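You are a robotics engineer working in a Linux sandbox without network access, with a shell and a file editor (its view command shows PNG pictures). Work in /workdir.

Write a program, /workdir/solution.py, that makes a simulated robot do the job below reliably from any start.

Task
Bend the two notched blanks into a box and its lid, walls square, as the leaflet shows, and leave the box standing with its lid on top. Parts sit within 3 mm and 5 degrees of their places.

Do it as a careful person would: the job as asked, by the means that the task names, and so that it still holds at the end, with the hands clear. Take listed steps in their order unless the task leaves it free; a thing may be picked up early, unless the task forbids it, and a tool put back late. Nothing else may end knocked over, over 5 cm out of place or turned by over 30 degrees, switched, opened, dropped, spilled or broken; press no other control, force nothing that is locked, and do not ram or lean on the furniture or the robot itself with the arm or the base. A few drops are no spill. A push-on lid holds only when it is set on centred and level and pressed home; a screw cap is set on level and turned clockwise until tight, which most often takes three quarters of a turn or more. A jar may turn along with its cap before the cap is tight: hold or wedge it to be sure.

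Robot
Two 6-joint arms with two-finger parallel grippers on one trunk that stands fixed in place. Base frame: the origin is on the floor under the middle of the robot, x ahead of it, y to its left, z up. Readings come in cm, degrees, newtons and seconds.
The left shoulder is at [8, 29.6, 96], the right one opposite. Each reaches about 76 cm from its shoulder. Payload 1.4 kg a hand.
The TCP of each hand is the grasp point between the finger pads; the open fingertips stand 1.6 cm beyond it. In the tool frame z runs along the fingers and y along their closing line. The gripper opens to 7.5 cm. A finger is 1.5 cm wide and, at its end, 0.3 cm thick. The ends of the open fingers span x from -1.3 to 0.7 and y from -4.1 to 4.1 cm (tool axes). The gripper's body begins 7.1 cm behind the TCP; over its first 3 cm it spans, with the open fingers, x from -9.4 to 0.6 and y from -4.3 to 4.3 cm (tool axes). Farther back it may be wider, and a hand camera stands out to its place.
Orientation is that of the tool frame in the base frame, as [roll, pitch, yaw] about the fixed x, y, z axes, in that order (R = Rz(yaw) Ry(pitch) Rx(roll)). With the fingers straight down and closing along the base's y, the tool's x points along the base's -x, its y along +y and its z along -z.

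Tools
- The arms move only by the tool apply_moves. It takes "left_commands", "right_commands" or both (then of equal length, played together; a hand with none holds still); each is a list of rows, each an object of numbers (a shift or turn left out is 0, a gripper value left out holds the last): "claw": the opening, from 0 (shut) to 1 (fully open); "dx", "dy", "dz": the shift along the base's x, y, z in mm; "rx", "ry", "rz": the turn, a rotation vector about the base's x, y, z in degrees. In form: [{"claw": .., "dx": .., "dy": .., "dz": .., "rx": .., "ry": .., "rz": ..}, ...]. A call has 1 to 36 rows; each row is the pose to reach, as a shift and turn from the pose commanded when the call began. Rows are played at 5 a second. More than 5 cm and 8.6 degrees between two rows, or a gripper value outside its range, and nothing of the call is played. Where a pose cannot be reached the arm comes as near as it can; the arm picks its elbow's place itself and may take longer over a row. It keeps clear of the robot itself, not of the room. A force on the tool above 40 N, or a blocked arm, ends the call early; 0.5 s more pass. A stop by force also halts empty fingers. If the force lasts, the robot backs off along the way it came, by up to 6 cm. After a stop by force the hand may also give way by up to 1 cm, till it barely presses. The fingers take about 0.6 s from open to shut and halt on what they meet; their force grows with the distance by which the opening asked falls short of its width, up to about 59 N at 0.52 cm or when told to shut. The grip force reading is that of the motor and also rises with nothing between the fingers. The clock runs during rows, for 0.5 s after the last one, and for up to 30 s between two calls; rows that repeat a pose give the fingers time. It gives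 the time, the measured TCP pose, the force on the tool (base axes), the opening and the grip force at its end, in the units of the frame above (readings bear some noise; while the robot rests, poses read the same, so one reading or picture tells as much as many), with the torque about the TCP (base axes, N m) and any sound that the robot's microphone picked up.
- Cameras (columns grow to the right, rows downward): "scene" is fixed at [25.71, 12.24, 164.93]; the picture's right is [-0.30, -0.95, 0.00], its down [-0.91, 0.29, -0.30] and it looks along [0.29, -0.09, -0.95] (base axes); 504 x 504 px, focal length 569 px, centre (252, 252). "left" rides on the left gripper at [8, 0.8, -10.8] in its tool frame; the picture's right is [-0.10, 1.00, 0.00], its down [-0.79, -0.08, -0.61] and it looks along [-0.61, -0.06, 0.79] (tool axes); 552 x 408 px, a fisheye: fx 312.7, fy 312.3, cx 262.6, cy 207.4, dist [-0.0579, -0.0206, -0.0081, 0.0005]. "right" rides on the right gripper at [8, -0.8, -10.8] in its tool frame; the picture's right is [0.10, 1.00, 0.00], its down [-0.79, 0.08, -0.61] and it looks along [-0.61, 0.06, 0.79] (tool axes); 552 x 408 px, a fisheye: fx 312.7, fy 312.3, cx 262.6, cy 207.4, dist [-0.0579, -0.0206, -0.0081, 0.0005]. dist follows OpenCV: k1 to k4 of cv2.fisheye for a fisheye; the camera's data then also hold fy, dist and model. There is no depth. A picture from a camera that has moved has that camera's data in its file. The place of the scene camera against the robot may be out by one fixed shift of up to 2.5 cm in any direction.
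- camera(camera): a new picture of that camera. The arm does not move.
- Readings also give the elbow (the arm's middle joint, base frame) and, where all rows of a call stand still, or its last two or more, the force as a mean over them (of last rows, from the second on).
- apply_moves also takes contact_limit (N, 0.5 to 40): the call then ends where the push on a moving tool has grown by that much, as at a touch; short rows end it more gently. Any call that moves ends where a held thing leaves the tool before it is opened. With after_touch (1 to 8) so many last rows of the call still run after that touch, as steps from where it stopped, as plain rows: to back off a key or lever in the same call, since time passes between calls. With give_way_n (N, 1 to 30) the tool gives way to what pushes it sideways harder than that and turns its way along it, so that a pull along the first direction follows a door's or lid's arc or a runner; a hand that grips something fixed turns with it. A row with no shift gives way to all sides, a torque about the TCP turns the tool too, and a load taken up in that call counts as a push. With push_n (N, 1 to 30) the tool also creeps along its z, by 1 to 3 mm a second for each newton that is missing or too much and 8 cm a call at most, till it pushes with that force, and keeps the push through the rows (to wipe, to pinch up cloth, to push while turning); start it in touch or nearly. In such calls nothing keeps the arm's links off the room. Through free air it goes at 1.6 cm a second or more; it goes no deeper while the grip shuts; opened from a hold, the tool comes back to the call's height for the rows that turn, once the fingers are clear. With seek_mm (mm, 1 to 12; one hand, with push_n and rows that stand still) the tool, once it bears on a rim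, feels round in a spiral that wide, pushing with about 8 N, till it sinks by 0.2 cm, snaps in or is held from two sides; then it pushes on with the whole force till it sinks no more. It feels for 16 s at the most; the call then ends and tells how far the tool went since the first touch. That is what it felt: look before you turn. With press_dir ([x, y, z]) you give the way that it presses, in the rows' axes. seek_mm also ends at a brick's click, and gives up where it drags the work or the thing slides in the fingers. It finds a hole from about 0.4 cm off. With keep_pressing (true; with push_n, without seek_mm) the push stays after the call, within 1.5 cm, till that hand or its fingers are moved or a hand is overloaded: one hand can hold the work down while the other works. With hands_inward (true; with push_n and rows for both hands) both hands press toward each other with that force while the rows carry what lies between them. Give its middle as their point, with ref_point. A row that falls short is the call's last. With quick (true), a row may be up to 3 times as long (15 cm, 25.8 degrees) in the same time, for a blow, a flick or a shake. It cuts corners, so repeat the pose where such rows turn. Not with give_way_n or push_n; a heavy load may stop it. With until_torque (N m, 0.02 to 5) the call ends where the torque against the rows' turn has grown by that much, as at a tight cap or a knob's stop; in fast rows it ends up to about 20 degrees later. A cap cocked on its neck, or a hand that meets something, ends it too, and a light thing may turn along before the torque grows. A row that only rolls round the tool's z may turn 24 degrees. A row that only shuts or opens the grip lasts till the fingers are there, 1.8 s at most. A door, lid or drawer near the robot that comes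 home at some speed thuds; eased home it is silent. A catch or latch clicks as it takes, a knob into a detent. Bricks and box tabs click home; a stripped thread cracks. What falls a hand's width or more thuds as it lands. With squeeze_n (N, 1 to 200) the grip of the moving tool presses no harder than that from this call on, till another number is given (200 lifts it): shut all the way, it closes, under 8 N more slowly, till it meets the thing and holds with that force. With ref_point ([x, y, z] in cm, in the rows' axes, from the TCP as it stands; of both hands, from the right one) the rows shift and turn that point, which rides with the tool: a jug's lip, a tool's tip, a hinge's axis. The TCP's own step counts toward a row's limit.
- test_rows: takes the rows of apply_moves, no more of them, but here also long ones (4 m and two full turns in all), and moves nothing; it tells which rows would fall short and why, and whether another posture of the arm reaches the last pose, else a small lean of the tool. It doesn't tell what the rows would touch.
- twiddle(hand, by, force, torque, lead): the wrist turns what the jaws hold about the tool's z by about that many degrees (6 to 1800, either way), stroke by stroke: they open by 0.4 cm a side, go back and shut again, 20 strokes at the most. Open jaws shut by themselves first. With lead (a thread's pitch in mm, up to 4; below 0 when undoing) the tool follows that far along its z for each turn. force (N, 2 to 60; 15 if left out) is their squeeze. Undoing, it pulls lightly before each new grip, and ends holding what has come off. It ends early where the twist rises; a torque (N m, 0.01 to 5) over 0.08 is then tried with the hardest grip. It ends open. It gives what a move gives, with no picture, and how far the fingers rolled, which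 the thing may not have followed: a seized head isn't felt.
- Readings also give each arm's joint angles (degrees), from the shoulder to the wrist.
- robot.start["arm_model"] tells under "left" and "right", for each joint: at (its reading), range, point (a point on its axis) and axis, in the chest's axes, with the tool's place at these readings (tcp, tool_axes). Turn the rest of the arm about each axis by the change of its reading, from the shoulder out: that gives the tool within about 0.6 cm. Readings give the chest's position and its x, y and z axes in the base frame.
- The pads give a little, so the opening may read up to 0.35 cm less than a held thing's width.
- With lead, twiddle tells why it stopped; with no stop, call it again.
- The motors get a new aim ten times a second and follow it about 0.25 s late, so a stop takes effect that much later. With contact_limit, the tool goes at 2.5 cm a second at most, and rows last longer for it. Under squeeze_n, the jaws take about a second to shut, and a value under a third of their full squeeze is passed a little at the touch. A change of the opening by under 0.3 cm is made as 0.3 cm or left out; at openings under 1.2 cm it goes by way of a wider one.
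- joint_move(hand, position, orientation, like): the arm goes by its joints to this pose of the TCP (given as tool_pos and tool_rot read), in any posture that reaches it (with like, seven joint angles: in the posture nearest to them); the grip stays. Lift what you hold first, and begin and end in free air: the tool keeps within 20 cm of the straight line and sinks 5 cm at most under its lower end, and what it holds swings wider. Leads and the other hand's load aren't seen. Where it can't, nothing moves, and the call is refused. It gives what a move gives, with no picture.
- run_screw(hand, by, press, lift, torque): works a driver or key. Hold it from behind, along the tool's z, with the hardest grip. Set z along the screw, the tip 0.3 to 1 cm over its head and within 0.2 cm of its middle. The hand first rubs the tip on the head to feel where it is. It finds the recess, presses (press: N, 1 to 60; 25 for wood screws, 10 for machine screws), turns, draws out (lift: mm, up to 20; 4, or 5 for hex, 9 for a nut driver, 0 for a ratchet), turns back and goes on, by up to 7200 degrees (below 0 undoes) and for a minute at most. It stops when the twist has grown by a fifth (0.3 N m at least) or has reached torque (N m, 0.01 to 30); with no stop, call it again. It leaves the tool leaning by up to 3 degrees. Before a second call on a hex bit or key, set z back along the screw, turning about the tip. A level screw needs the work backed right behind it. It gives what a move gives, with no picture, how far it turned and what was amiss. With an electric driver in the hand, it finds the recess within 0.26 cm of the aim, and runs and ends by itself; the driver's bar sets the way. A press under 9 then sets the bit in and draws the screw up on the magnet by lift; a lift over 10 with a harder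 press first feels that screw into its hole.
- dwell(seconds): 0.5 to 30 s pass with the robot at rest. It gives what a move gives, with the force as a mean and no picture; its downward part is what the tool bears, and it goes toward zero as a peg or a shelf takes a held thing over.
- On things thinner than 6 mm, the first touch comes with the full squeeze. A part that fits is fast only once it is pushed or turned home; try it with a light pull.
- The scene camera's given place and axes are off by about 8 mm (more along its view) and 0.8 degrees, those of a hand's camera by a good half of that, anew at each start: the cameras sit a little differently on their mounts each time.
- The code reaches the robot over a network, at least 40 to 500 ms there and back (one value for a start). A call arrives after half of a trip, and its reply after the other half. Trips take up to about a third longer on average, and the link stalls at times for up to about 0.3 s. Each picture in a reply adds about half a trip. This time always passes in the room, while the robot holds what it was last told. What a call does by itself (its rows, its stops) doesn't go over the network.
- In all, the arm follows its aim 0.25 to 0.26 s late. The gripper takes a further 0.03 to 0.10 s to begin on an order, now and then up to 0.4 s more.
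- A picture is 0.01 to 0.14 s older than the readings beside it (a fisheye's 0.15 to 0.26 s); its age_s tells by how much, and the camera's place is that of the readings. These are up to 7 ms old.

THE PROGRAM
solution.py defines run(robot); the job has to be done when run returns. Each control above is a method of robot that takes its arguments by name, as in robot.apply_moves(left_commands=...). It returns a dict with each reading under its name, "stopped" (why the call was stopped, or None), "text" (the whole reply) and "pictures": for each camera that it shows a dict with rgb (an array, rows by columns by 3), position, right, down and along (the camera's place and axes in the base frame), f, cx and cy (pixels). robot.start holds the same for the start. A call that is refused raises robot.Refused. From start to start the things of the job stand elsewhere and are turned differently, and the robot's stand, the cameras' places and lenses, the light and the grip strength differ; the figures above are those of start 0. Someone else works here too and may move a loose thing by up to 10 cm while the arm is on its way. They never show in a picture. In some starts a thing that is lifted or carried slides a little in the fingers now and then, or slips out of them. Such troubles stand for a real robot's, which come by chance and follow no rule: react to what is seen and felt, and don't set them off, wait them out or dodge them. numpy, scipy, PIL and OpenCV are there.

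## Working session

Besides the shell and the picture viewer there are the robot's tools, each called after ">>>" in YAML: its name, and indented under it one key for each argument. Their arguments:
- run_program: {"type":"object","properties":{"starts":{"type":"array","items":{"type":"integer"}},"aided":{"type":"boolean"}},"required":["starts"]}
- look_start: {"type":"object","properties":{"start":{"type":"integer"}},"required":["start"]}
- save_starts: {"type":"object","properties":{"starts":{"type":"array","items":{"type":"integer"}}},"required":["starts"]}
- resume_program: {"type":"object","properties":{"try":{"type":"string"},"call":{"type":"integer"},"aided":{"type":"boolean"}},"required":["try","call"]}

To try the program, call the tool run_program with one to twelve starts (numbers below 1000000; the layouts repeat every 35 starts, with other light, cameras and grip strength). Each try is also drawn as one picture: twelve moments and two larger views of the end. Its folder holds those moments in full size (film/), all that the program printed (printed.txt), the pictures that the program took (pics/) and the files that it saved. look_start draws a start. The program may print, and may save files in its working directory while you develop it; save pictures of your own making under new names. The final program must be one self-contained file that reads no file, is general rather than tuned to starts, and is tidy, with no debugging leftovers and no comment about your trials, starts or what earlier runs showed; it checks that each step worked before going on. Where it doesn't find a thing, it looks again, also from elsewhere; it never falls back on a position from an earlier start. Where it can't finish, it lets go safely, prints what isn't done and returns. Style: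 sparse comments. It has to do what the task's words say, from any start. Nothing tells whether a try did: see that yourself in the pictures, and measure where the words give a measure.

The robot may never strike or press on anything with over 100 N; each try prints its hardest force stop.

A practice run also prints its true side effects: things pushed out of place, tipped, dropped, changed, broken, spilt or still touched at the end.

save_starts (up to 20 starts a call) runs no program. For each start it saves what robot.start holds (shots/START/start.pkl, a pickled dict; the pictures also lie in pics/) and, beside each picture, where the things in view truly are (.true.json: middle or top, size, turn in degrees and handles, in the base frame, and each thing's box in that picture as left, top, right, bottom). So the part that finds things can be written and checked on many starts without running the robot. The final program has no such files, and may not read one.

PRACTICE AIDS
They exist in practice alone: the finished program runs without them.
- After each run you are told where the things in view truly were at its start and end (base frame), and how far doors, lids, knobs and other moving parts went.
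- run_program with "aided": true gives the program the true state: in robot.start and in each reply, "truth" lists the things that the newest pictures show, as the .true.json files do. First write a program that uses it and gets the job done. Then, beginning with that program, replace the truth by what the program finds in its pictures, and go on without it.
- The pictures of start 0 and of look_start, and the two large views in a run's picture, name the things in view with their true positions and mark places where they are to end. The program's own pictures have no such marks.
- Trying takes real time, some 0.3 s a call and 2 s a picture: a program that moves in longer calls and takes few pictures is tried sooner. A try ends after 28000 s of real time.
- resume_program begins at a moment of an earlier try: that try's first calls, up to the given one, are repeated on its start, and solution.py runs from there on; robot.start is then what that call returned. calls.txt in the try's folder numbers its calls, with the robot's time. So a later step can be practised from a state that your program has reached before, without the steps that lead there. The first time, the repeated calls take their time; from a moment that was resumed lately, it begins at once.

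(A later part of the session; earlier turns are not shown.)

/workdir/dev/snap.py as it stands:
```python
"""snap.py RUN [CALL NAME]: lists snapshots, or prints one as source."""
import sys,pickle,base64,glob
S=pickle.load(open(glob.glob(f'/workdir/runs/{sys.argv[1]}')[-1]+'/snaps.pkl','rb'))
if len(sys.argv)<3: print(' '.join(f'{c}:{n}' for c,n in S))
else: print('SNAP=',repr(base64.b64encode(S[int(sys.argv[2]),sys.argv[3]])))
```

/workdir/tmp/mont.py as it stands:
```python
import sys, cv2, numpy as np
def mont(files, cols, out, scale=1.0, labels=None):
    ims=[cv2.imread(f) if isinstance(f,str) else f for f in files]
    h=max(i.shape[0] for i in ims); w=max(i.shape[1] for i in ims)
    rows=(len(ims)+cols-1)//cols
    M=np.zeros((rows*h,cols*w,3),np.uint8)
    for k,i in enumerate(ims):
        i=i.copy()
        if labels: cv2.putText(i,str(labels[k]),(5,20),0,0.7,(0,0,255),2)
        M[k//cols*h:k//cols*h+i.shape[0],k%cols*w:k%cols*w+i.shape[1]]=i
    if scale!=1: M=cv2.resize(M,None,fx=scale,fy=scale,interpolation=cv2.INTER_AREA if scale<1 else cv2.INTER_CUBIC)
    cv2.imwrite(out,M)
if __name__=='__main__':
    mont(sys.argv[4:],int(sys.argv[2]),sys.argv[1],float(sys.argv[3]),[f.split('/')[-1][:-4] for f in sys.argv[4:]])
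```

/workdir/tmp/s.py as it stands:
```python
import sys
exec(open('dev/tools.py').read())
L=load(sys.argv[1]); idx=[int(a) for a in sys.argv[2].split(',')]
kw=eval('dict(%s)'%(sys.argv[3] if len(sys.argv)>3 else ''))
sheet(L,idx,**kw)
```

```bash
cd /workdir; cat src/e_world.py
```

```text
# ---------------------------------------------------------------- what is where

JOINT_ERROR = vec(1.0, 1.4, 1.6, 3.0, 1.7, 2.7)
LOCAL_ERROR = vec(0.4, 0.4, 0.3, 0.1, 0.1, 0.13)


def hand_spheres(gap):
    """Centres and radii in the tool frame; the fingers come first."""
    rows = [(x, s * (gap / 2 + y), z, 0.05 * (1.5 - z)) for z in (1.5, 0.5, -0.7, -2, -3.8, -5.8) for s in (-1, 1)
            for x, y in np.linspace(*finger_corners(z), 3)]
    rows += [(x, y, -8.4, 2.0) for x in (-0.8, -4.4, -8.1) for y in (-3.3, 0, 3.3)]
    rows += [(-4.4, 0, z, 3.3) for z in (-11.5, -14.5, -17.5)]
    rows += [(1.5, 0, -12, 1.2), (4.5, 0, -12, 1.2), (8.7, 0, -11.7, 2.6)]
    return np.array(rows)[:, :3], np.array(rows)[:, 3]


FINGERS = slice(0, 36)
TRUNK = shift(z=45.5), vec(15.7, 45, 40)


def arm_spheres(arm, q, gap, load=None):
    T, points, axes = arm.chain(q)
    centres, radii = hand_spheres(gap)
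    if load is not None:
        centres, radii = np.vstack([centres, apply(load.seat, load.hull())]), np.r_[radii, np.full(64, 0.5)]
    shoulder, elbow, wrist, motor = (points[..., i, :] for i in (1, 2, 3, 4))
    links = [motor, motor + 2.2 * unit(motor - apply(T, (-4.4, 0, -16.7))), wrist, (motor + wrist) / 2]
    links += [wrist + t * (elbow - wrist) for t in (0.2, 0.4, 0.6, 0.8, 1)] + [(shoulder + elbow) / 2]
    return np.concatenate([apply(T, centres), np.stack(links, -2)], -2), np.r_[radii, 3.6, 3.6, 4.3, 3.6, 3.8, 3.8, 3.8, 4, 5, 4.5]


def apart(a, b):
    """The least distance between two sets of spheres, for each set in the stack `a`."""
    d = cdist(a[0].reshape(-1, 3), b[0]).reshape(a[0].shape[:-1] + (-1,))
    return (d - a[1][:, None] - b[1]).min((-1, -2))


def distance(P, solids):
    d = np.full(P.shape[:-1], 99.0)
    for T, half in solids:
        q = np.abs((P - T[:3, 3]) @ T[:3, :3]) - half
        d = np.minimum(d, norm(np.maximum(q, 0)) + np.minimum(q.max(-1), 0))
    return d


def sheet_solids(tray, but=None):
    return [(frame(c, np.stack([unit(a), unit(b), unit(np.cross(a, b))], 1)), vec(norm(a), norm(b), SHEET / 2))
            for i, (c, a, b) in enumerate(placed(tray.pose, tray.plates(tray.angles))) if i - 1 != but]


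def outer_solid(tray):
    return tray.pose @ shift(z=-tray.wall / 2), vec(*tray.reach[:2], tray.wall / 2)


def block_solid(tray):
    return tray.block @ shift(z=-tray.block_height / 2 - 0.05), vec(tray.reach[0] - 0.1, tray.reach[1] - 0.1, tray.block_height / 2)


class World:
    """The parts' poses and the arms' errors, kept by one Kalman filter."""

    def __init__(self, rig):
        self.rig, self.rng = rig, np.random.default_rng(1)
        self.box, self.lid = self.trays = Tray("box", 14.0, 5.36, 3.6, 4.4), Tray("lid", 14.4, 5.85, 2.2, 3.0)
        self.slot = {rig.left: 0, rig.right: 12, self.box: 24, self.lid: 34}
        self.spread = np.diag(np.r_[JOINT_ERROR, LOCAL_ERROR, JOINT_ERROR, LOCAL_ERROR, np.ones(20)] ** 2)
        for tray in self.trays:
            self.forget(self.part(tray, 6, 4), 0.1)
        self.baulk = self.bare = None

    @property
    def known(self):
        return [tray for tray in self.trays if tray.seat is not None]

    @property
    def bench(self):
        return np.mean([tray.block[2, 3] - tray.block_height - SHEET / 2 for tray in self.known] or [76])

    @property
    def covered(self):
        """Whether the lid lies over the box."""
        both = len(self.known) == 2 and self.lid.holder is None and self.box.holder is None
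        return both and norm((self.lid.pose - self.box.pose)[:2, 3]) < 2

    def load(self, arm):
        return next((tray for tray in self.trays if tray.holder is arm), None)

    def part(self, tray, first=0, count=10):
        return np.arange(count) + self.slot[tray] + first

    def forget(self, i, doubt):
        self.spread[i, :] = self.spread[:, i] = 0
        self.spread[i, i] = np.square(doubt)

    def loosen(self, tray, tilt=0.0, yaw=0.0, xy=0.0, z=0.0):
        i = self.part(tray, 0, 6)
        self.spread[i, i] += vec(tilt, tilt, yaw, xy, xy, z) ** 2

    def place(self, tray, T, tilt, yaw, xy, z):
        tray.pose = T
        self.forget(self.part(tray, 0, 6), vec(tilt, tilt, yaw, xy, xy, z))

    def hand_over(self, tray, arm):
        """From now on the tray rides in this hand, or with None rests where it is."""
        T = tray.pose
        tray.vacated, tray.holder = tray.block, arm
        self.place(tray, T, 2, 2, 0.5, 0.5)
        for flap in LONG:
            self.swing(tray, flap, 90, 1)

    def swing(self, tray, flap, angle, doubt):
        tray.angles[flap] = np.clip(angle, 0, 92)
        self.forget(self.part(tray, 6 + flap, 1), doubt)

    def unsettle(self, arm, fresh=False):
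        """Under a changing load the joints' play shifts the hand unread."""
        i = self.part(arm, 6, 6)
        if fresh:
            arm.local = np.zeros(6)
            self.forget(i, LOCAL_ERROR)
        else:
            self.spread[i, i] += vec(0.7, 0.7, 0.7, 0.3, 0.3, 0.3) ** 2

    def flap_doubt(self, tray):
        return np.sqrt(np.diag(self.spread)[self.part(tray, 6, 4)])

    def picture(self, camera):
        return View(self.rig.robot.camera(camera=camera)["pictures"][camera])

    def view(self, arm):
        """A new picture of this hand's camera, posed in the true frame, with the robot masked out."""
        view = self.picture(arm.side)
        arm.reading = view.pose @ inv(arm.given_mount)
        d, i = between(arm.seen_at, arm.reading), self.part(arm, 6, 6)
        lasting = np.exp(-norm(d[3:]) / 12 - norm(d[:3]) / 35)
        arm.seen_at, arm.local = arm.reading, arm.local * lasting
        self.spread[i, :] *= lasting
        self.spread[:, i] *= lasting
        self.spread[i, i] += (1 - lasting ** 2) * LOCAL_ERROR ** 2
        view.pose = arm.pose @ arm.mount
        view.hide([apply(inv(arm.mount), P) for P in gripper_pieces(arm.gap)], 3)
        other = self.rig.other(arm)
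        centres, radii = arm_spheres(other, other.joints, other.gap)
        balls = centres[FINGERS.stop:, None] + radii[FINGERS.stop:, None, None] * unit(cuboid((-1, 1), (-1, 1), (-1, 1)))
        view.hide([apply(inv(view.pose), P) for P in [apply(other.pose, P) for P in gripper_pieces(other.gap)] + list(balls)], 6)
        return view

    def screens(self, tray):
        """Whatever else may hide this tray's edges."""
        plates = [p for other in self.known for p in placed(other.block, other.block_plates())]
        return plates + [p for other in self.known if other is not tray for p in placed(other.pose, other.plates(other.angles))]

    def relative(self, arm, tray):
        """How the filter's state changes the tray as this arm's hand sees it."""
        H, origin = np.zeros((10, len(self.spread))), tray.pose[:3, 3]
        H[:, self.part(tray)] = np.eye(10)
        for each, sign in [(arm, -1)] + [(tray.holder, 1)] * (tray.holder is not None):
            T, points, axes = each.chain(each.joints)
            points, axes = np.vstack([points] + [T[:3, 3]] * 3), np.vstack([axes, np.eye(3)])
            H[:6, self.part(each, 0, 9)] += sign * np.c_[axes, np.radians(np.cross(axes, origin - points))].T
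            H[3:6, self.part(each, 9, 3)] += sign * np.eye(3)
        return H

    def doubt(self, arm, tray):
        H = self.relative(arm, tray)
        return float(np.sqrt(np.trace((H @ self.spread @ H.T)[3:6, 3:6])))

    def match(self, arm, view, tray):
        """The best fit of the tray's edges to this view, within the doubt about its pose."""
        view.pose = arm.pose @ arm.mount
        H, others = self.relative(arm, tray), self.screens(tray)
        S = H @ self.spread @ H.T + 1e-6 * np.eye(10)
        fits = [fit_tray(view, tray, S, others, x) for x in [np.zeros(10)] + rough_fits(view, tray, S, others)]
        if self.flap_doubt(tray).max() > 4:
            x = swung_flaps(view, tray, max(fits).change, self.flap_doubt(tray), others)
            fits.append(fit_tray(view, tray, S, others, x, (3, 2, 2, 1.5)))
        return max(fits), H, S

    def observe(self, arm, view, tray, least=0.0):
        """Corrects the state by the tray's edges in this view; tells whether they were found."""
        fit, H, S = self.match(arm, view, tray)
        keep(side=arm.side, name=tray.name, cam=view.pose, T=tray.pose, angles=tray.angles, S=S, x=fit.change, others=self.screens(tray), share=fit.share, count=fit.count, hidden=cv2.imencode('.png', view.clear_to)[1])  # dev
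        note('  see', arm.side[0], tray.name, int(100 * fit.share), fit.count, 'chi', round(fit.change @ inv(S) @ fit.change), fit.change[:6].round(1).tolist(), (tray.angles + fit.change[6:]).round().astype(int).tolist())  # dev
        if fit.share < max(least, 0.62 if tray.angles[LONG].min() > 80 else 0.72) or fit.count < 40 or fit.change @ inv(S) @ fit.change > 80:
            return False
        gain = self.spread @ H.T @ inv(S)
        self.spread = self.spread - gain @ (S - inv(inv(S) + fit.information)) @ gain.T
        self.spread = (self.spread + self.spread.T) / 2
        d = gain @ fit.change
        for each in self.known:
            each.pose, each.angles = nudge(each.pose, d[self.part(each)]), np.minimum(each.angles + d[self.part(each, 6, 4)], 92)
        for each in self.rig.arms:
            each.offsets, each.local = each.offsets + d[self.part(each, 0, 6)], each.local + d[self.part(each, 6, 6)]
        return True

    def look(self, arm, tray):
        return self.observe(arm, self.view(arm), tray)

    def choose(self, views, tray, poses, doubts, least, merit=0.0):
        """Puts the tray at the one of these poses that fits the views (arm: view) best, if that fits well."""
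        before, merits = (tray.seat, self.spread.copy()), []
        for T in poses:
            self.place(tray, T, *doubts)
            fits = [self.match(arm, view, tray)[0] for arm, view in views.items()]
            merits.append(sum(fit.merit for fit in fits) * any(fit.share >= least for fit in fits))
        if len(merits) > 1: note('  choose', np.array(merits).round())  # dev
        if max(merits, default=0) > max(merit, 0):
            self.place(tray, poses[np.argmax(merits)], *doubts)
            if any([self.observe(arm, view, tray, least) for arm, view in views.items()]):
                return True
        tray.seat, self.spread = before
        return False

    def find(self, arm, view, tray):
        """Searches the whole view for a tray that lies on its block; tells whether it is there."""
        view.pose = arm.pose @ arm.mount
        poses = search(view, tray, self.bench + tray.block_height)
        if tray.seat is not None:
            poses = [T @ BOTH_WAYS[int(T[:3, 0] @ tray.pose[:3, 0] < 0)] for T in poses if norm((T - tray.pose)[:2, 3]) < 16]
        if tray is self.box and self.lid.seat is not None and self.lid.holder is None:
            poses = [T for T in poses if norm((T - self.lid.pose)[:2, 3]) > 3]
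        return self.choose({arm: view}, tray, poses, (0.2, 4, 2, 2), 0.78)

    def fallen_poses(self, views, tray, spread):
        """Likely poses of a folded tray that may have come to rest in any way, about so far from its last place."""
        rng, count, half = self.rng, 60000, vec(*tray.reach[:2], tray.wall / 2)
        last, outline = tray.block if tray.seat is None else tray.pose, cuboid((-1, 1), (-1, 1), (-1, 1))
        outline = outline[(np.abs(outline) == 1).sum(1) > 1] * half
        others = [other for other in self.known if other is not tray]
        foreign = [solid for other in others for solid in (block_solid(other), outer_solid(other))]
        solids = foreign + [block_solid(tray)] + self.solids(self.trays)
        ground = shift(*last[:2, 3], self.bench)
        tins = [np.clip((np.median(sample(view.warmth, view.project(apply(ground, cuboid((-16, 4), (-14, 14), (0, 0)))))) - view.warmth - 0.16)
                        / 0.08, -1, 1) for view in views]

        def often(share):
            return rng.random(count) < share

        T = turn(z=heading(last) + rng.normal(0, 45, count)) @ turn(y=rng.normal(0, 15, count) * often(0.4))
        T = T @ turn(x=np.where(often(0.4), rng.uniform(0, 180, count), 90 * often(0.25)))
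        T = shift(*rng.normal(0, spread, (2, count)), np.abs(T[:, 2, :3]) @ half + rng.uniform(0, 5, count) * often(0.25)) @ ground @ T
        T = T[:, None]
        for reach, kept in ((9, 1500), (7, 500), (5, 200), (3, 100), (2, 50), (1, 50), (1, 50)):
            flat = T.reshape(-1, 4, 4)
            score = np.mean([rate_outlines(view, edge_maps(view, reach), tin, half, flat) for view, tin in zip(views, tins)], 0)
            P = apply(flat, outline)
            clear = np.minimum(distance(P, solids), P[..., 2] - self.bench).min(1)
            score -= 15 * np.maximum(np.abs(clear) - 0.1 * reach - 0.2, 0) + 10 * np.maximum(0.3 - distance(flat[:, :3, 3], foreign), 0)
            score = score.reshape(T.shape[:2])
            order = np.argsort(-score.max(1))[:kept]
            best, score = T[order, score[order].argmax(1)], score[order].max(1)
            T = nudge(best[:, None], (0.03 + 0.06 * reach) * vec(9, 9, 9, 1, 1, 1) * rng.standard_normal((kept, 15000 // kept, 6)))
            T[:, 0] = best
        poses = []
        for P, s in zip(best, score):
            if s > score[0] - 4 and all(cdist(apply(P, outline), apply(Q, outline)).min(1).max() > 1 for Q in poses):
                poses.append(P)
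                note('  fallen?', float(s), P[:3, 3].round(1), round(heading(P)), round(slant(P)))  # dev
        return [P @ turn(x=180 * over) @ shift(z=tray.wall / 2) for P in poses[:3] for over in (0, 1)]

    def find_fallen(self, views, more, tray, spread):
        """Searches for a tray that has left its block, also in more views from before; tells whether it is found."""
        poses = self.fallen_poses(more + list(views.values()), tray, spread)
        if tray is self.lid and self.box.seat is not None and self.box.holder is None and self.box.rim_up:
            poses.append(lid_seat(self.box.pose, self.box))
        found = self.choose(views, tray, poses, (5, 4, 0.7, 0.7), 0.65)
        tray.side_known &= not found
        return found

    def find_baulk(self, views):
        """The front foot of the dark timber behind the blanks; tells whether it was seen."""
        x, yaw, y = np.meshgrid(np.arange(40, 80, 0.25), np.arange(-10, 10.1, 1), np.arange(-22, 30, 1.0), indexing="ij")
        x, scores = x - y * np.tan(np.radians(yaw)), []
        for view in views:
            u = [view.project(np.stack([x + dx, y, 0 * y + self.bench], -1)) for dx in (-0.7, 0.7, 4)]
            before, foot, face = (sample(np.log(view.grey + 10), v) for v in u)
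            seen = np.all([view.shows(v) for v in u], 0)
            scores.append((np.clip(before - np.maximum(foot, face), 0, 1) * seen).sum(-1) / (seen.sum(-1) + 6))
        k = np.unravel_index(np.sum(scores, 0).argmax(), x.shape[:2])
        note('baulk', np.array([s[k] for s in scores]), float(x[k][22]), float(yaw[k][0]))  # dev
        if max(score[k] for score in scores) > 0.25:
            self.baulk = shift(x[k][22] - 0.5, 0, self.bench) @ turn(z=yaw[k][0])
        return self.baulk is not None

    def find_room(self, views):
        """A map of how far each place on the bench is from anything that doesn't look like bare bench."""
        P = np.stack(np.meshgrid(np.arange(10, 70, 0.5), np.arange(-40, 50, 0.5), [self.bench], indexing="ij"), -1)[:, :, 0]
        off = distance(P, [block_solid(tray) for tray in self.known])
        bare = (off < 4) | (self.bare is not None and self.bare > 0)
        for view in views:
            u = view.project(P)
            seen = view.shows(u)
            around = seen & (off > 3) & (off < 9)
            if around.sum() > 200:
                light, warmth = np.log(sample(view.grey, u) + 10), sample(view.warmth, u)
                bare |= seen & (np.abs(light - np.median(light[around])) < 0.28) & (np.abs(warmth - np.median(warmth[around])) < 0.13)
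        bare = cv2.medianBlur(bare.astype("u1"), 3)
        self.bare = cv2.distanceTransform(np.pad(bare[1:-1, 1:-1], 1), cv2.DIST_L2, 5) / 2

    def bareness(self, P):
        return sample(self.bare, (P[..., 1::-1] - (-40, 10)) * 2, 1, 0)

    def margin(self, P):
        """How far these points are from anything else on the bench."""
        return np.minimum(self.bareness(P), distance(P, self.solids([tray for tray in self.known if tray.holder])))

    def solids(self, but=()):
        fixed = [TRUNK]
        if self.baulk is not None:
            fixed += [(self.baulk @ shift(15, 0, 4.5), vec(15, 70, 4.5)),
                      (self.baulk @ shift(1.6, 0, 9) @ turn(y=16) @ shift(10, 0, 15), vec(10, 70, 15))]
        for tray in self.known:
            fixed += [block_solid(tray)] * (tray not in but or tray.vacated is not None) + sheet_solids(tray) * (tray not in but)
        return fixed

    def room(self, spheres, touched=None, carried=None):
        """The free distance around an arm; its fingers may be at the `touched` tray."""
        P, radii = spheres
        d = np.minimum(distance(P, self.solids((touched, carried))), P[..., 2] - self.bench - np.where(radii > 1, 1.0, -0.8))
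        if touched is not None and touched.holder is None:
            body = P[..., FINGERS.stop:, :]
            d[..., FINGERS.stop:] = np.minimum(d[..., FINGERS.stop:], distance(body, sheet_solids(touched) + [block_solid(touched)]))
        return (d - radii).min(-1)
```

```bash
cd /workdir; python3 tmp/s.py 053_start12 35,36,39,40 "k=2,cols=2" ; sed -n 1,60p dev/tools.py | cut -c1-220
```

```text
import sys, glob, pickle, os
sys.path[:0]=['/workdir/tmp','/workdir/dev']
from mont import mont
for f in sorted(glob.glob('/workdir/src/*.py')): exec(compile(open(f).read(),f,'exec'))
np.set_printoptions(precision=2, suppress=True, linewidth=170)
def note(*a): print(*a)
def keep(**k): pass
def load(run):
    d=glob.glob(f'/workdir/runs/{run}')[-1]
    L=pickle.load(open(d+'/log.pkl','rb')); st={}; files=sorted(glob.glob(d+'/pics/*.png'),key=lambda f:int(f.split('/')[-1].split('_')[0])); k=0; byc={}
    for f in files: byc.setdefault(f.split('_')[-1][:-4],[]).append(f)
    for e in L:
        st={**st,**e['r']}; e['state']=st
        for c,p in e['r'].get('pictures',{}).items(): p['file']=byc[c].pop(0)
    return L
def pic(e,c=None):
    p=e['r']['pictures']; p=p[c] if c else list(p.values())[0]
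    if 'rgb' not in p: p['rgb']=cv2.imread(p['file'])[...,::-1].copy()
    return p
def toolpose(st,h): return frame(st[h+'_tool_pos'],Rotation.from_euler('xyz',st[h+'_tool_rot'],degrees=True).as_matrix())
def bgr(p,g=.75): return (255*(p['rgb'][...,::-1]/255.)**g).astype('u1').copy()
def draw(im,view,tray,T,angles,others=(),col=(0,0,255),k=1):
    for u in visible_edges(view,tray,T,angles,others)[2]: cv2.circle(im,tuple(np.round((u+.5)*k-.5).astype(int)),0 if k<2 else 1,col,-1)
BOX=lambda:Tray('box',14,5.4,3.6,4.4); LID=lambda:Tray('lid',14.4,5.8,2.2,3.0)
LAY=[((47.7,13.7,18),(46.8,-4.9,2)),((45.3,11.1,1),(51.1,-10,30)),((36.3,7.1,14),(37.3,-13,-11)),((44.8,20.7,-18),(45.1,-.2,-38)),((49.8,15.5,7),(48.3,2.9,2)),((48,10.5,-5),(52.3,-5.2,10)),((41.8,8,-15),(47.5,-4.6,-12)),
 ((51,24,-35),(53,0,30)),((52,23,35),(52,-17,35))]
def fake(lay,gap=2.5):
    class R: Refused=KeyError; start=pickle.load(open('/workdir/shots/14/start.pkl','rb'))
    job=Job(R); w=job.world
    for t,p in zip(w.trays,lay): t.pose=shift(p[0],p[1],76+t.block_height)@turn(z=p[2]); pass
    w.baulk=shift(max(t.pose[0,3]+11 for t in w.trays)+gap,0,76)
    for a in job.rig.arms: a.mount=a.given_mount=inv(a.reading)@View(R.start['pictures'][a.side]).pose
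    return job
BAULK=[(63.0,2.5),(62.2,2.0),(51.5,1.5),(62.0,0.0),(66.4,-0.5),(69.4,0.0),(57.9,2.5),(68.4,-2.0),(65.8,-1.5),(62.2,0.0),(69.2,-1.0),(59.6,-0.5),(57.0,3.5),(62.5,0.5),(64,2.0),(58.2,-2.0),(63.2,3.0),(50,0.0),(58.7,-2.5),(
def layout(k):
    job=fake(LAY[k]); job.world.baulk=shift(BAULK[k][0],0,76)@turn(z=BAULK[k][1]); return job
def sheet(run,idx,cols=3,k=1,crop=None,scale=1,out='/workdir/tmp/m.png'):
    L=load(run) if isinstance(run,str) else run; ims=[]
    for i in idx:
        p=pic(L[i]); v=View(p); im=cv2.resize(bgr(p),None,fx=k,fy=k,interpolation=cv2.INTER_CUBIC)
        for K in L[i].get('keep',[]):
            v.pose=K['cam']; h=cv2.imdecode(K['hidden'],0); v.clear_to=h if h.max()>1 else 255-255*h; t=BOX() if K['name']=='box' else LID()
            draw(im,v,t,nudge(K['T'],K['x']),K['angles']+K['x'][6:],K['others'],k=k)
        if crop: im=im[crop[0]*k:crop[1]*k,crop[2]*k:crop[3]*k]
        ims.append(im)
    mont(ims,cols,out,scale,[str(i) for i in idx])
class Done(BaseException): pass
class Replay:
    """Feeds a logged run's replies back; raises Done after call `upto`."""
    class Refused(Exception): pass
    def __init__(s,run,upto=10**9):
        s.L=load(run) if isinstance(run,str) else run; s.i=0; s.upto=upto; s.start=s.L[0]['r']
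    def __getattr__(s,n):
        def f(**kw):
            s.i+=1
            if s.i>s.upto or s.i>=len(s.L): raise Done
            e=s.L[s.i]; assert e['name']==n,(s.i,e['name'],n)
            if e['r'].get('pictures'): pic(e)
            return e['r']
        return f
```

View /workdir/tmp/m.png

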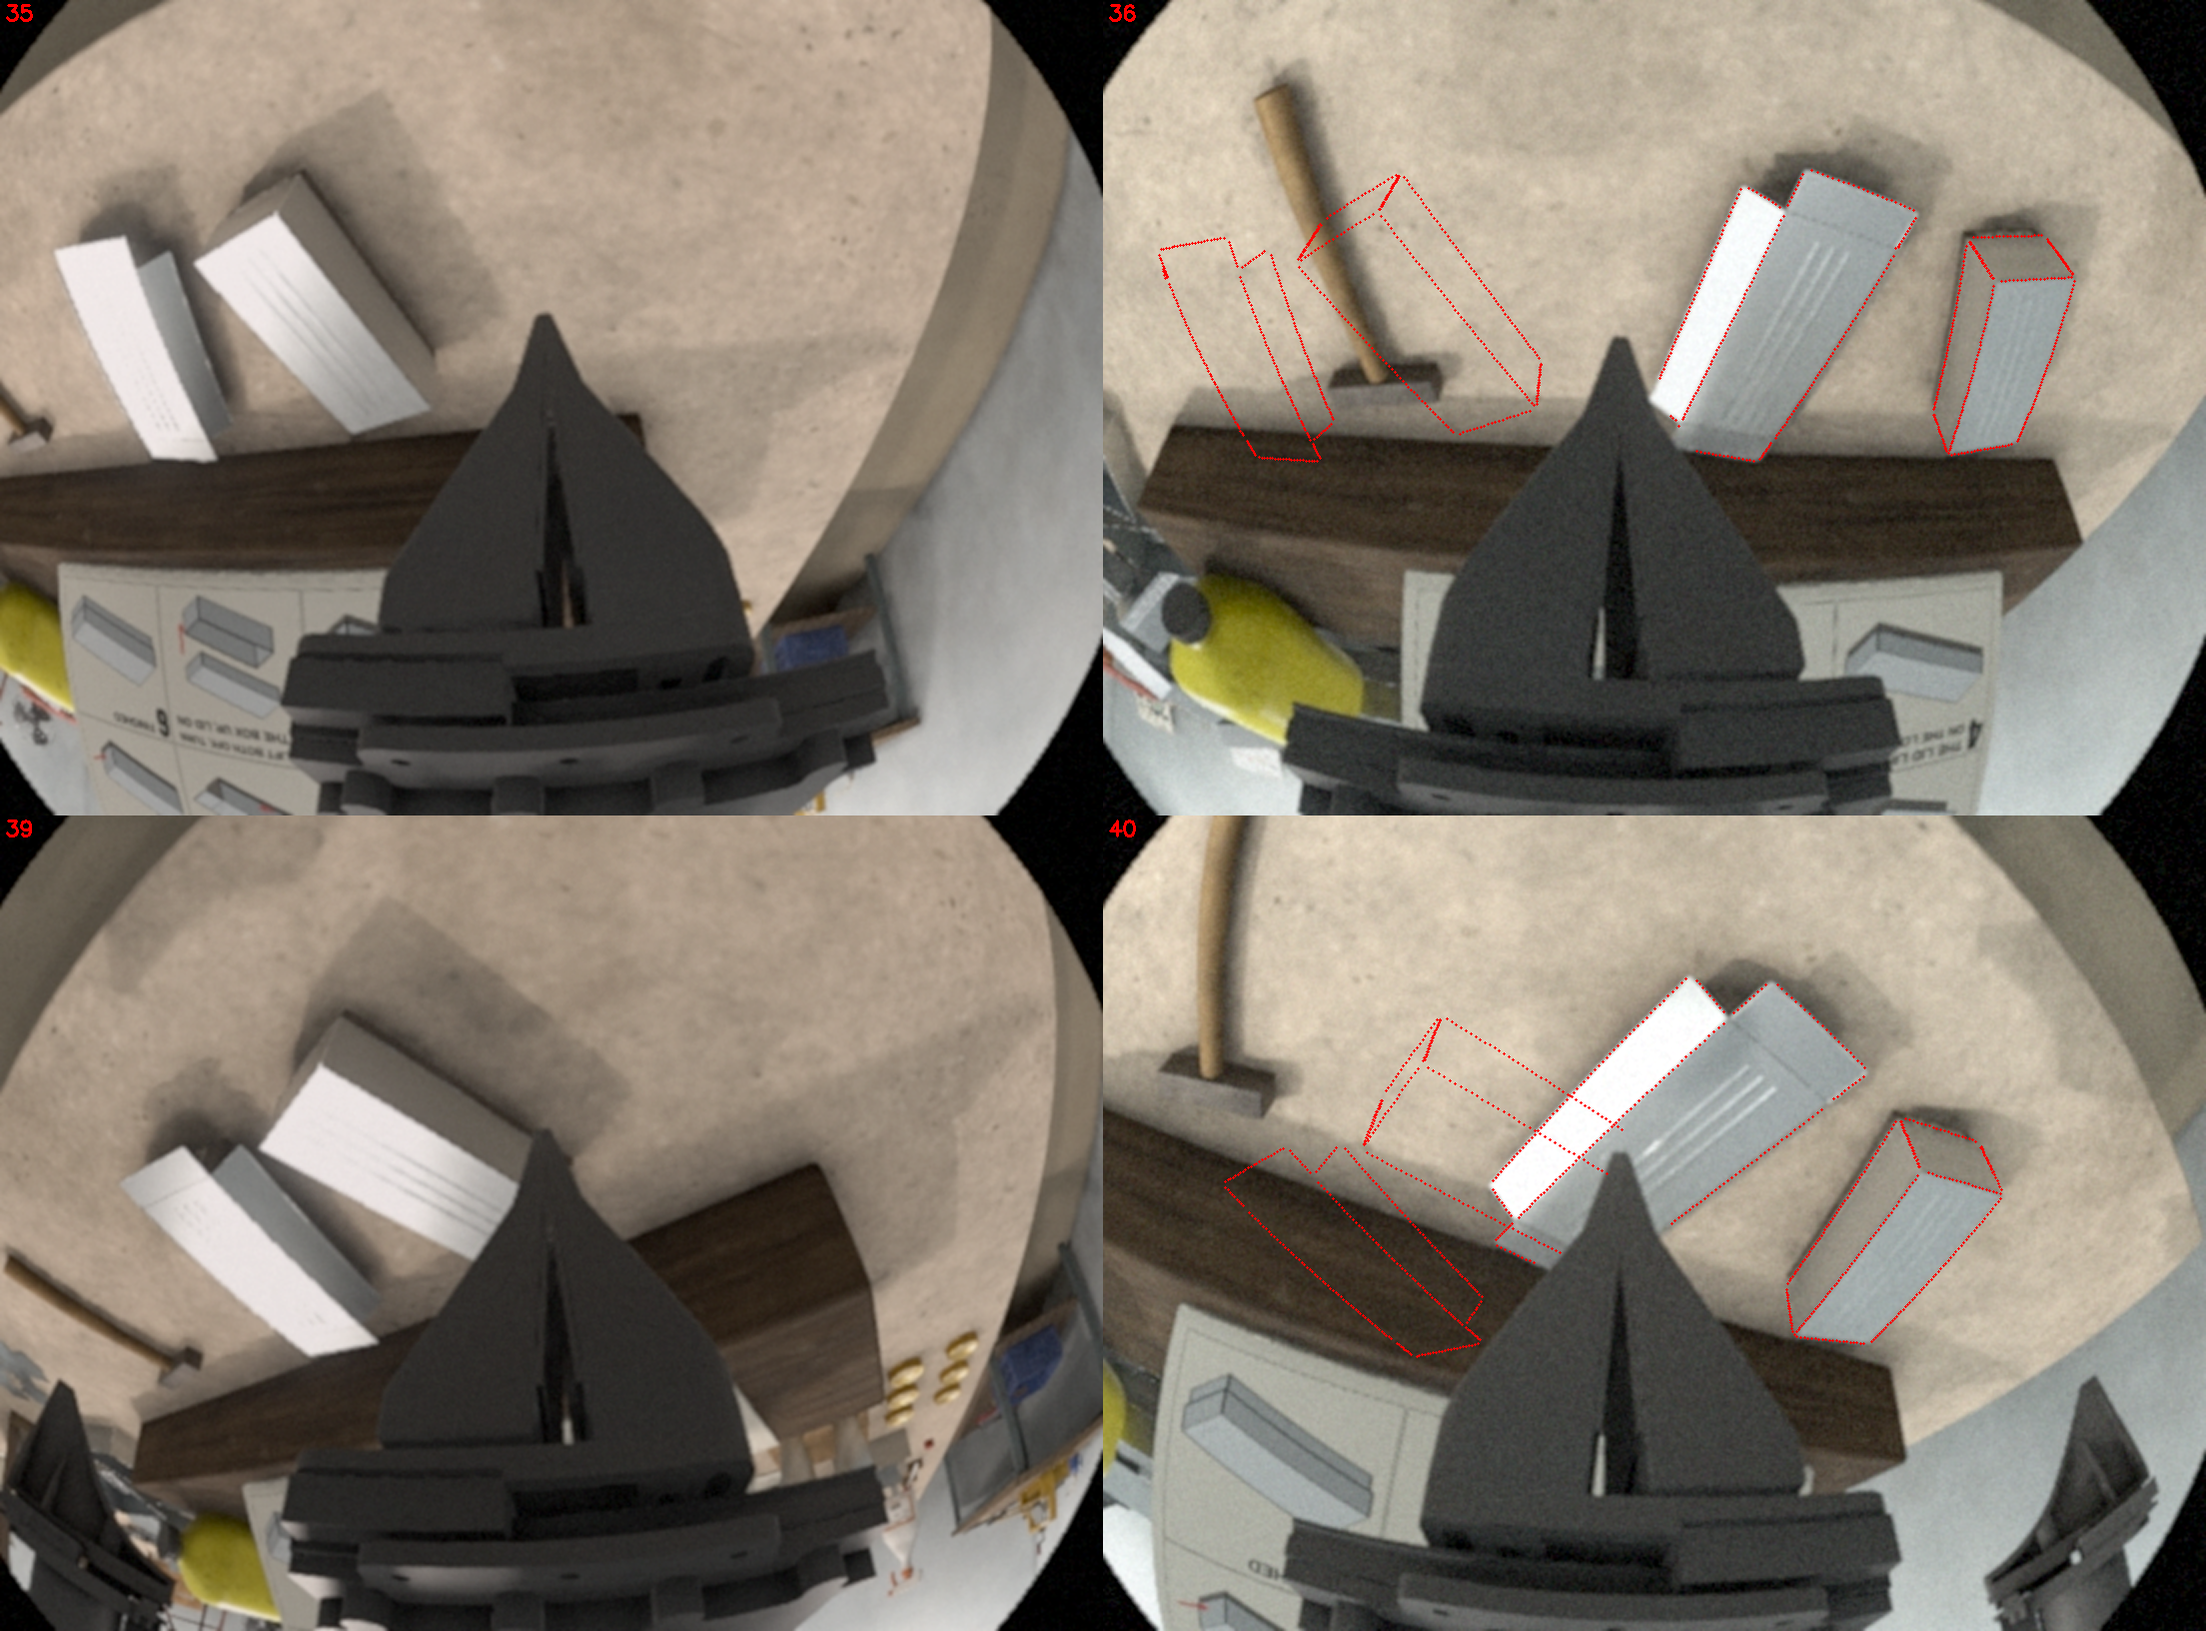

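```bash
cd /workdir; for r in 037_start8 037_start9 037_start3 037_start6 044_start5 044_start4 044_start10 044_start18 044_start17 044_start12 050_start12 050_start5 050_start17; do echo "== $r"; grep -E "plan lid|bent" runs/$r/notes.txt | awk '/plan lid/{p=1} p' | sed -E 's/ +/ /g; s/, /,/g; s/\.0\b//g; s/([0-9])\.[0-9],/\1,/g' | awk '/plan lid/{if ($0 ~ /\] [13] \[/) {l=$0} else {l=""}} /bent/{if (l!="") print substr(l,index(l,"] ")+2,110), $3, $4,$5,$6,$7; }' | cut -c1-150 | head -6; done
```

```text
== 037_start8
plan lid [6.2 6. 6.3] 1 [-27,-15,2,0,1,0] N 26/30 m 30 3 [15,-10,4,0,1,0] N 27/31 m 20 True [0 56.5 0 38.5]
plan lid [6.2 6.1 3.4] 1 [-10,-17,1,0,1,0] N 26/30 m 30 3 [7,-6,-31,0,1,0] N 27/30 m 30 True [0 66.2 0 63.6]
== 037_start9
plan lid [5.6 6.4 4.2] 1 [-11,-5,1,0,1,0] N 26/29 m 30 3 [13,-17,-40,0,1,0] N 27/30 m 30 True [0 55.6 0 63.3]
== 037_start3
plan lid [6.2 5.8 4.7] 1 [-13,-22,33,0,1,2.2] N 27/31 m 30 3 [12,-6,0,0,1,2.2] N 26/29 m 30 False [0 27 0 16.2]
plan lid [6.2 5.6 2.8] 1 [-12,-17,44,0,1,2.2] N 26/29 m 30 3 [4,-4,3,0,1,2.2] N 28/28 m 30 False [0 35.1 0 20]
plan lid [6.2 5.2 3.1] 1 [-17,-14,24,0,1,0] N 27/30 m 30 3 [2,-4,5,0,1,0] N 29/29 m 30 True [0 65.9 0 57.6]
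== 037_start6
plan lid [6.3 5.7 2.5] 1 [-3,-18,34,0,1,0] N 27/30 m 30 3 [10,-6,2,0,1,0] N 26/30 m 16 True [0 64.4 0 45.7]
== 044_start5
plan lid [6.1 6.1 4.8] 1 [-15,-5,0,0,1,0] N 26/29 m 30 3 [16,-15,-9,0,1,0] N 27/32 m 30 True [0 71.7 0 52.6]
== 044_start4
plan lid [6.3 5.9 4.6] 1 [-14,-9,1,0,1,0] N 26/29 m 30 3 [20,-10,7,0,1,0] N 26/30 m 18 True [0 74.6 0 46.6]
== 044_start10
plan lid [6.2 5. 2.6] 1 [-18,-15,6,0,1,0] N 26/30 m 30 3 [-4,6,-14,0,1,0] N 27/27 m 30 True [ 0. 61. 0.
== 044_start18
plan lid [6.6 6. 3.9] 1 [0,-24,14,0,1,-2.2] N 26/30 m 30 3 [24,-4,-1,0,1,-2.2] N 27/32 m 30 True [0 63.4 0 67.1]
== 044_start17
plan lid [6.3 5.2 4.3] 1 [-33,-8,7,0,1,0] N 27/30 m 30 3 [-4,6,-14,0,1,0] N 27/27 m 30 False [0 52 0 57.7]
plan lid [6.1 6.3 4.3] 1 [-12,-14,6,0,1,0] N 27/31 m 30 3 [8,-3,-35,0,1,0] N 26/29 m 30 True [0 66.1 0 66.6]
== 044_start12
plan lid [6.3 5. 2.7] 1 [-18,-13,14,0,1,0] N 26/30 m 30 3 [-4,6,-14,0,1,0] N 27/27 m 30 True [0 65.8 0 66.2]
== 050_start12
plan lid [6.9 7. 2.4] 1 [-0,-27,45,0,1,2.2] N 27/30 m 30 3 [15,-27,2,0,1,2.2] N 25/29 m 30 False [0 44.1 -0 41.3]
plan lid [6.8 6.8 4.7] 1 [-9,-28,35,0,1,-2.2] N 27/30 m 30 3 [17,-30,9,0,1,-2.2] N 26/30 m 30 False [0 56.6 -0 58]
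plan lid [6.8 7.5 3.5] 1 [5,-28,45,0,1,2.2] N 26/29 m 30 3 [28,-30,3,0,1,2.2] N 28/33 m 30 False [0 56.9 -0.1 58.3]
plan lid [6.8 6.8 2. ] 1 [-9,-25,41,0,1,-2.2] N 27/30 m 30 3 [0,-29,1,0,1,-2.2] N 31/31 m 30 False [0 57.1 -0.1 61.4]
plan lid [7. 7.2 3.1] 1 [-1,-27,46,0,1,2.2] N 27/30 m 30 3 [21,-34,-0,0,1,2.2] N 26/30 m 30 False [0 57.2 -0.1 61.6]
== 050_start5
plan lid [6.6 6.8 3.1] 1 [-1,-28,30,0,1,0] N 26/30 m 30 3 [15,-34,-3,0,1,0] N 26/30 m 30 False [0 54.9 0 53.1]
plan lid [6.7 6.4 3.8] 1 [-10,-33,17,0,1,0] N 27/31 m 30 3 [12,-35,-14,0,1,0] N 26/31 m 30 True [0 59.4 -0 61.8]
== 050_start17
plan lid [6.8 7.6 2.5] 1 [-11,-30,33,0,1,-2.2] N 28/32 m 30 3 [15,-26,-18,0,1,-2.2] N 27/31 m 30 False [0 0.1 0 0.1]
plan lid [6.9 7.2 4. ] 1 [-22,-28,6,0,1,-2.2] N 27/32 m 30 3 [3,-26,-34,0,1,-2.2] N 25/28 m 30 False [0 33.3 -0 36.4]
plan lid [6.5 7.5 2.9] 1 [-14,-30,17,0,1,-2.2] N 27/32 m 30 3 [0,-41,-15,0,1,-2.2] N 25/29 m 30 False [0 33.4 -0 36.5]
plan lid [6.6 7.2 3.4] 1 [-16,-30,16,0,1,-2.2] N 28/32 m 30 3 [10,-30,-26,0,1,-2.2] N 25/29 m 30 True [0 63.5 -0.1 84.8]
```

```bash
cd /workdir; for r in 054_start17 050_start17 050_start12 050_start5 044_start12; do echo == $r; grep -E " home " runs/$r/notes.txt | grep -E "home \[" | sed -E 's/ +/ /g; s/, /,/g' | cut -c1-72 | head -16; done
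```

```text
== 054_start17
[121] home [16,16] [5.5,6.3] [88.4 89.4 92.5 89.3] [32.7 -11.9 79.1] -75
[122] home [16,16] [3.7,6.1] [89.1 89.4 92.6 89.3] [32.7 -11.9 79.1] -75
[123] home [16,16] [-3.5,0.8] [89.9 89.4 92.6 89.3] [32.7 -11.9 79.1] -7
[124] home [16,16] [-5.0,0.4] [89.9 89.4 92.6 89.3] [32.7 -11.9 79.1] -7
== 050_start17
[179] home [12,13] [3.9,5.2] [91.4 90.6 90.1 90.7] [33.3 5.4 80.4] -74.0
[180] home [12,13] [4.7,3.0] [91.4 90.6 90.2 90.7] [33.3 5.4 80.4] -74.0
[181] home [12,13] [2.0,-0.0] [91.4 90.6 90.2 90.7] [33.3 5.4 80.4] -74.
[182] home [12,13] [-1.5,-0.5] [91.4 90.6 90.3 90.7] [33.3 5.4 80.4] -74
[756] home [16,16] [6.9,5.9] [82.2 91.4 77.3 88.9] [33.8 -10.3 79.1] -85
[757] home [16,16] [-0.7,5.4] [88.3 91.4 77.4 88.9] [33.8 -10.4 79.0] -8
[758] home [16,16] [-0.8,5.2] [90.8 91.4 77.5 88.9] [33.8 -10.4 79.1] -8
[759] home [16,16] [-1.3,3.3] [92.4 91.4 77.5 88.9] [33.8 -10.4 79.1] -8
[760] home [16,16] [0.1,3.1] [92.8 91.4 77.6 88.9] [33.8 -10.4 79.1] -85
[761] home [16,16] [1.1,-0.1] [93.0 91.4 79.4 88.9] [33.8 -10.4 79.1] -8
[762] home [16,16] [-0.6,-0.4] [93.1 91.4 79.5 88.9] [33.8 -10.4 79.1] -
[792] home [16,16] [11.0,7.4] [93.1 91.4 79.6 88.9] [33.8 -10.3 80.4] -8
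[793] home [16,16] [6.5,6.1] [93.1 91.4 79.6 88.9] [33.8 -10.3 80.4] -85
[794] home [16,16] [4.5,4.1] [93.1 91.4 79.6 88.9] [33.8 -10.3 80.4] -85
[795] home [16,16] [0.9,3.3] [93.1 91.4 79.6 88.9] [33.8 -10.3 80.4] -85
[796] home [16,16] [-1.1,0.8] [93.1 91.4 79.6 88.9] [33.8 -10.3 80.4] -8
== 050_start12
[138] home [13,11] [6.5,8.7] 
[139] home [13,11] [2.6,5.1] 
[140] home [13,11] [1.6,-0.3] 
[141] home [13,11] [-1.1,0.1] 
[586] home [16,16] [5.1,3.9] [87.9 89.4 80.6 89.3] [46.9 -9.9 79.0] 74.0
[587] home [16,16] [3.3,3.7] [90.6 89.4 81.2 89.3] [46.9 -9.8 79.0] 74.0
[588] home [16,16] [0.5,3.2] [91.4 89.4 86.5 89.3] [46.9 -9.8 79.1] 74.0
[589] home [16,16] [-0.0,2.3] [92.0 89.4 90.3 89.3] [46.9 -9.8 79.1] 74.
[590] home [16,16] [-0.5,1.1] [92.1 89.4 90.4 89.3] [46.9 -9.8 79.1] 74.
[591] home [16,16] [-0.5,-0.4] [92.2 89.4 90.5 89.3] [46.9 -9.8 79.1] 74
== 050_start5
[138] home [12,11] [5.9,7.1] 
[139] home [12,11] [4.9,2.7] 
[140] home [12,11] [1.6,2.4] 
[141] home [12,11] [0.4,-0.9] 
[374] home [16,16] [5.9,5.7] [90.5 90.3 84.6 88.5] [52.6 -11.6 79.0] 85.
[375] home [16,16] [2.7,5.2] [91.5 90.3 87.3 88.5] [52.6 -11.6 79.0] 85.
[376] home [16,16] [0.2,4.0] [91.5 90.3 90.6 88.5] [52.7 -11.6 79.1] 85.
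[377] home [16,16] [-0.8,1.9] [91.6 90.3 90.9 88.5] [52.7 -11.6 79.1] 85
[378] home [16,16] [-0.6,-1.3] [91.7 90.3 91.0 88.5] [52.7 -11.6 79.1] 8
== 044_start12
[137] home [12,12] [6.9,9.5] 
[138] home [12,12] [3.6,4.7] 
[139] home [12,12] [-0.2,1.4] 
[140] home [12,12] [0.1,3.6] 
[141] home [12,12] [-0.2,0.6] 
[320] home [16,16] [7.7,2.8] [92.9 88.7 64.7 89.5] [47.2 -9.5 82.1] 70.0
[321] home [16,16] [4.6,0.9] [92.9 88.7 64.7 89.5] [47.2 -9.5 82.1] 70.0
[322] home [16,16] [2.4,-0.3] [92.9 88.7 64.7 89.5] [47.2 -9.5 82.1] 70.
[323] home [16,16] [-0.2,-0.7] [92.9 88.7 64.7 89.5] [47.2 -9.5 82.1] 70
```

```bash
cd /workdir; python3 dev/snap.py 054_start17 | tr '\n' ' ' | cut -c1-600; echo; grep -nE "^\[(9[0-9]|1[0-2][0-9])\]" runs/054_start17/notes.txt | grep -v " see " | sed -E 's/ +/ /g; s/, /,/g' | cut -c1-170 | tail -24
```

```text
0:form 0:fold 9:stroke 42:squeeze 60:slew 76:fold 81:stroke 120:press_home 129:survey 141:fold 126:let_up 

67:[96] r at 7.75 r 1.84 hold 0.62 [ 0. -0.1] F [-0. -1. 11.] | [9.6 89.4 12.0 89.3] [32.7 -11.9 79.0] -75.0 180 [32.7 -11.9 77.5]
70:[99] l at 18.75 r 1.69 hold 0.58 [0.1 0.1] F [-0. -0. 10.] | [23. 90. 21. 89.]
71:[99] r at 21.87 r 1.84 hold 0.65 [ 0. -0.] F [-1. -1. 10.] | [21.8 89.4 20.7 89.3] [32.7 -11.9 79.0] -75.0 180 [32.7 -11.9 77.5]
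74:[102] l at 27.33 r 1.72 hold 0.58 [0.1 0. ] F [-2. 1. 10.] | [26. 90. 28. 89.]
75:[102] r at 28.53 r 1.58 hold 0.65 [ 0. -0.] F [-1. -1. 11.] | [29.4 89.4 30.3 89.3] [32.7 -11.9 79.0] -75.0 180 [32.7 -11.9 77.5]
78:[105] l at 41.60 r 1.72 hold 0.62 [0.1 0.1] F [-1. 1. 10.] | [35. 90. 43. 89.]
79:[105] r at 36.60 r 1.60 hold 0.66 [ 0. -0.] F [-1. -0. 11.] | [37.0 89.4 43.9 89.3] [32.7 -11.9 79.0] -75.0 180 [32.7 -11.9 77.5]
82:[108] l at 48.34 r 1.71 hold 0.65 [0.1 0.1] F [ 0. 1. 10.] | [41. 90. 50. 89.]
83:[108] r at 42.46 r 1.60 hold 0.67 [ 0. -0.1] F [-1. -1. 12.] | [48.4 89.4 50.8 89.3] [32.7 -11.9 79.0] -75.0 180 [32.7 -11.9 77.5]
86:[111] l at 54.92 r 1.72 hold 0.66 [0.1 0.1] F [0. 0. 9.] | [66. 90. 56. 89.]
87:[111] r at 64.34 r 1.90 hold 0.44 [ 0.3 -0.1] F [-2. -1. 11.] | [67.2 89.4 56.9 89.3] [32.7 -11.9 79.0] -75.0 180 [32.7 -11.9 77.5]
90:[114] l at 64.75 r 1.71 hold 0.88 [0.1 0.1] F [1. 1. 9.] | [69. 90. 66. 89.]
91:[114] r at 67.50 r 1.75 hold 0.60 [ 0.1 -0.2] F [-1. -1. 11.] | [70.2 89.4 66.6 89.3] [32.7 -11.9 79.0] -75.0 180 [32.7 -11.9 77.5]
94:[117] l at 72.10 r 1.69 hold 0.92 [0. 0.1] F [ 2. 1. 11.] | [75. 90. 73. 89.]
95:[117] r at 73.98 r 1.55 hold 0.81 [-0.1 -0.1] F [-0. -0. 11.] | [76.3 89.4 74.2 89.3] [32.7 -11.9 79.0] -75.0 180 [32.7 -11.9 77.5]
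98:[120] l at 86.52 r 1.54 hold 1.36 [-0.1 -0.1] F [-1. -1. 14.] | [85. 90. 90. 89.]
99:[120] r at 84.72 r 1.57 hold 0.81 [-0.1 -0. ] F [-2. -1. 11.] | [86.0 89.4 92.4 89.3] [32.7 -11.9 79.2] -75.0 179 [32.7 -11.9 77.5]
100:[121] home [16,16] [5.5,6.3] [88.4 89.4 92.5 89.3] [32.7 -11.9 79.1] -75.0 179 [32.7 -11.9 77.5]
101:[122] home [16,16] [3.7,6.1] [89.1 89.4 92.6 89.3] [32.7 -11.9 79.1] -75.0 179 [32.7 -11.9 77.5]
102:[123] home [16,16] [-3.5,0.8] [89.9 89.4 92.6 89.3] [32.7 -11.9 79.1] -75.0 180 [32.7 -11.9 77.5]
103:[124] home [16,16] [-5.0,0.4] [89.9 89.4 92.6 89.3] [32.7 -11.9 79.1] -75.0 180 [32.7 -11.9 77.5]
106:[126] l at 90.03 r 1.56 hold 1.59 [-0.1 -0. ] F [-3. -2. 21.] | [88. 90. 91. 89.]
107:[126] r at 86.93 r 1.73 hold 0.66 [ 0.1 -0.2] F [-2. -0. 16.] | [89.9 89.4 92.6 89.3] [32.7 -11.9 79.1] -75.0 180 [32.7 -11.9 77.5]
108:[127] bent True [86.3 89.4 92.0 89.3] [32.4 -11.3 80.2] -75.0 171 [32.4 -11.1 77.5] [88. 90. 88. 89.] [0. 0.] [0. 0.1]
```

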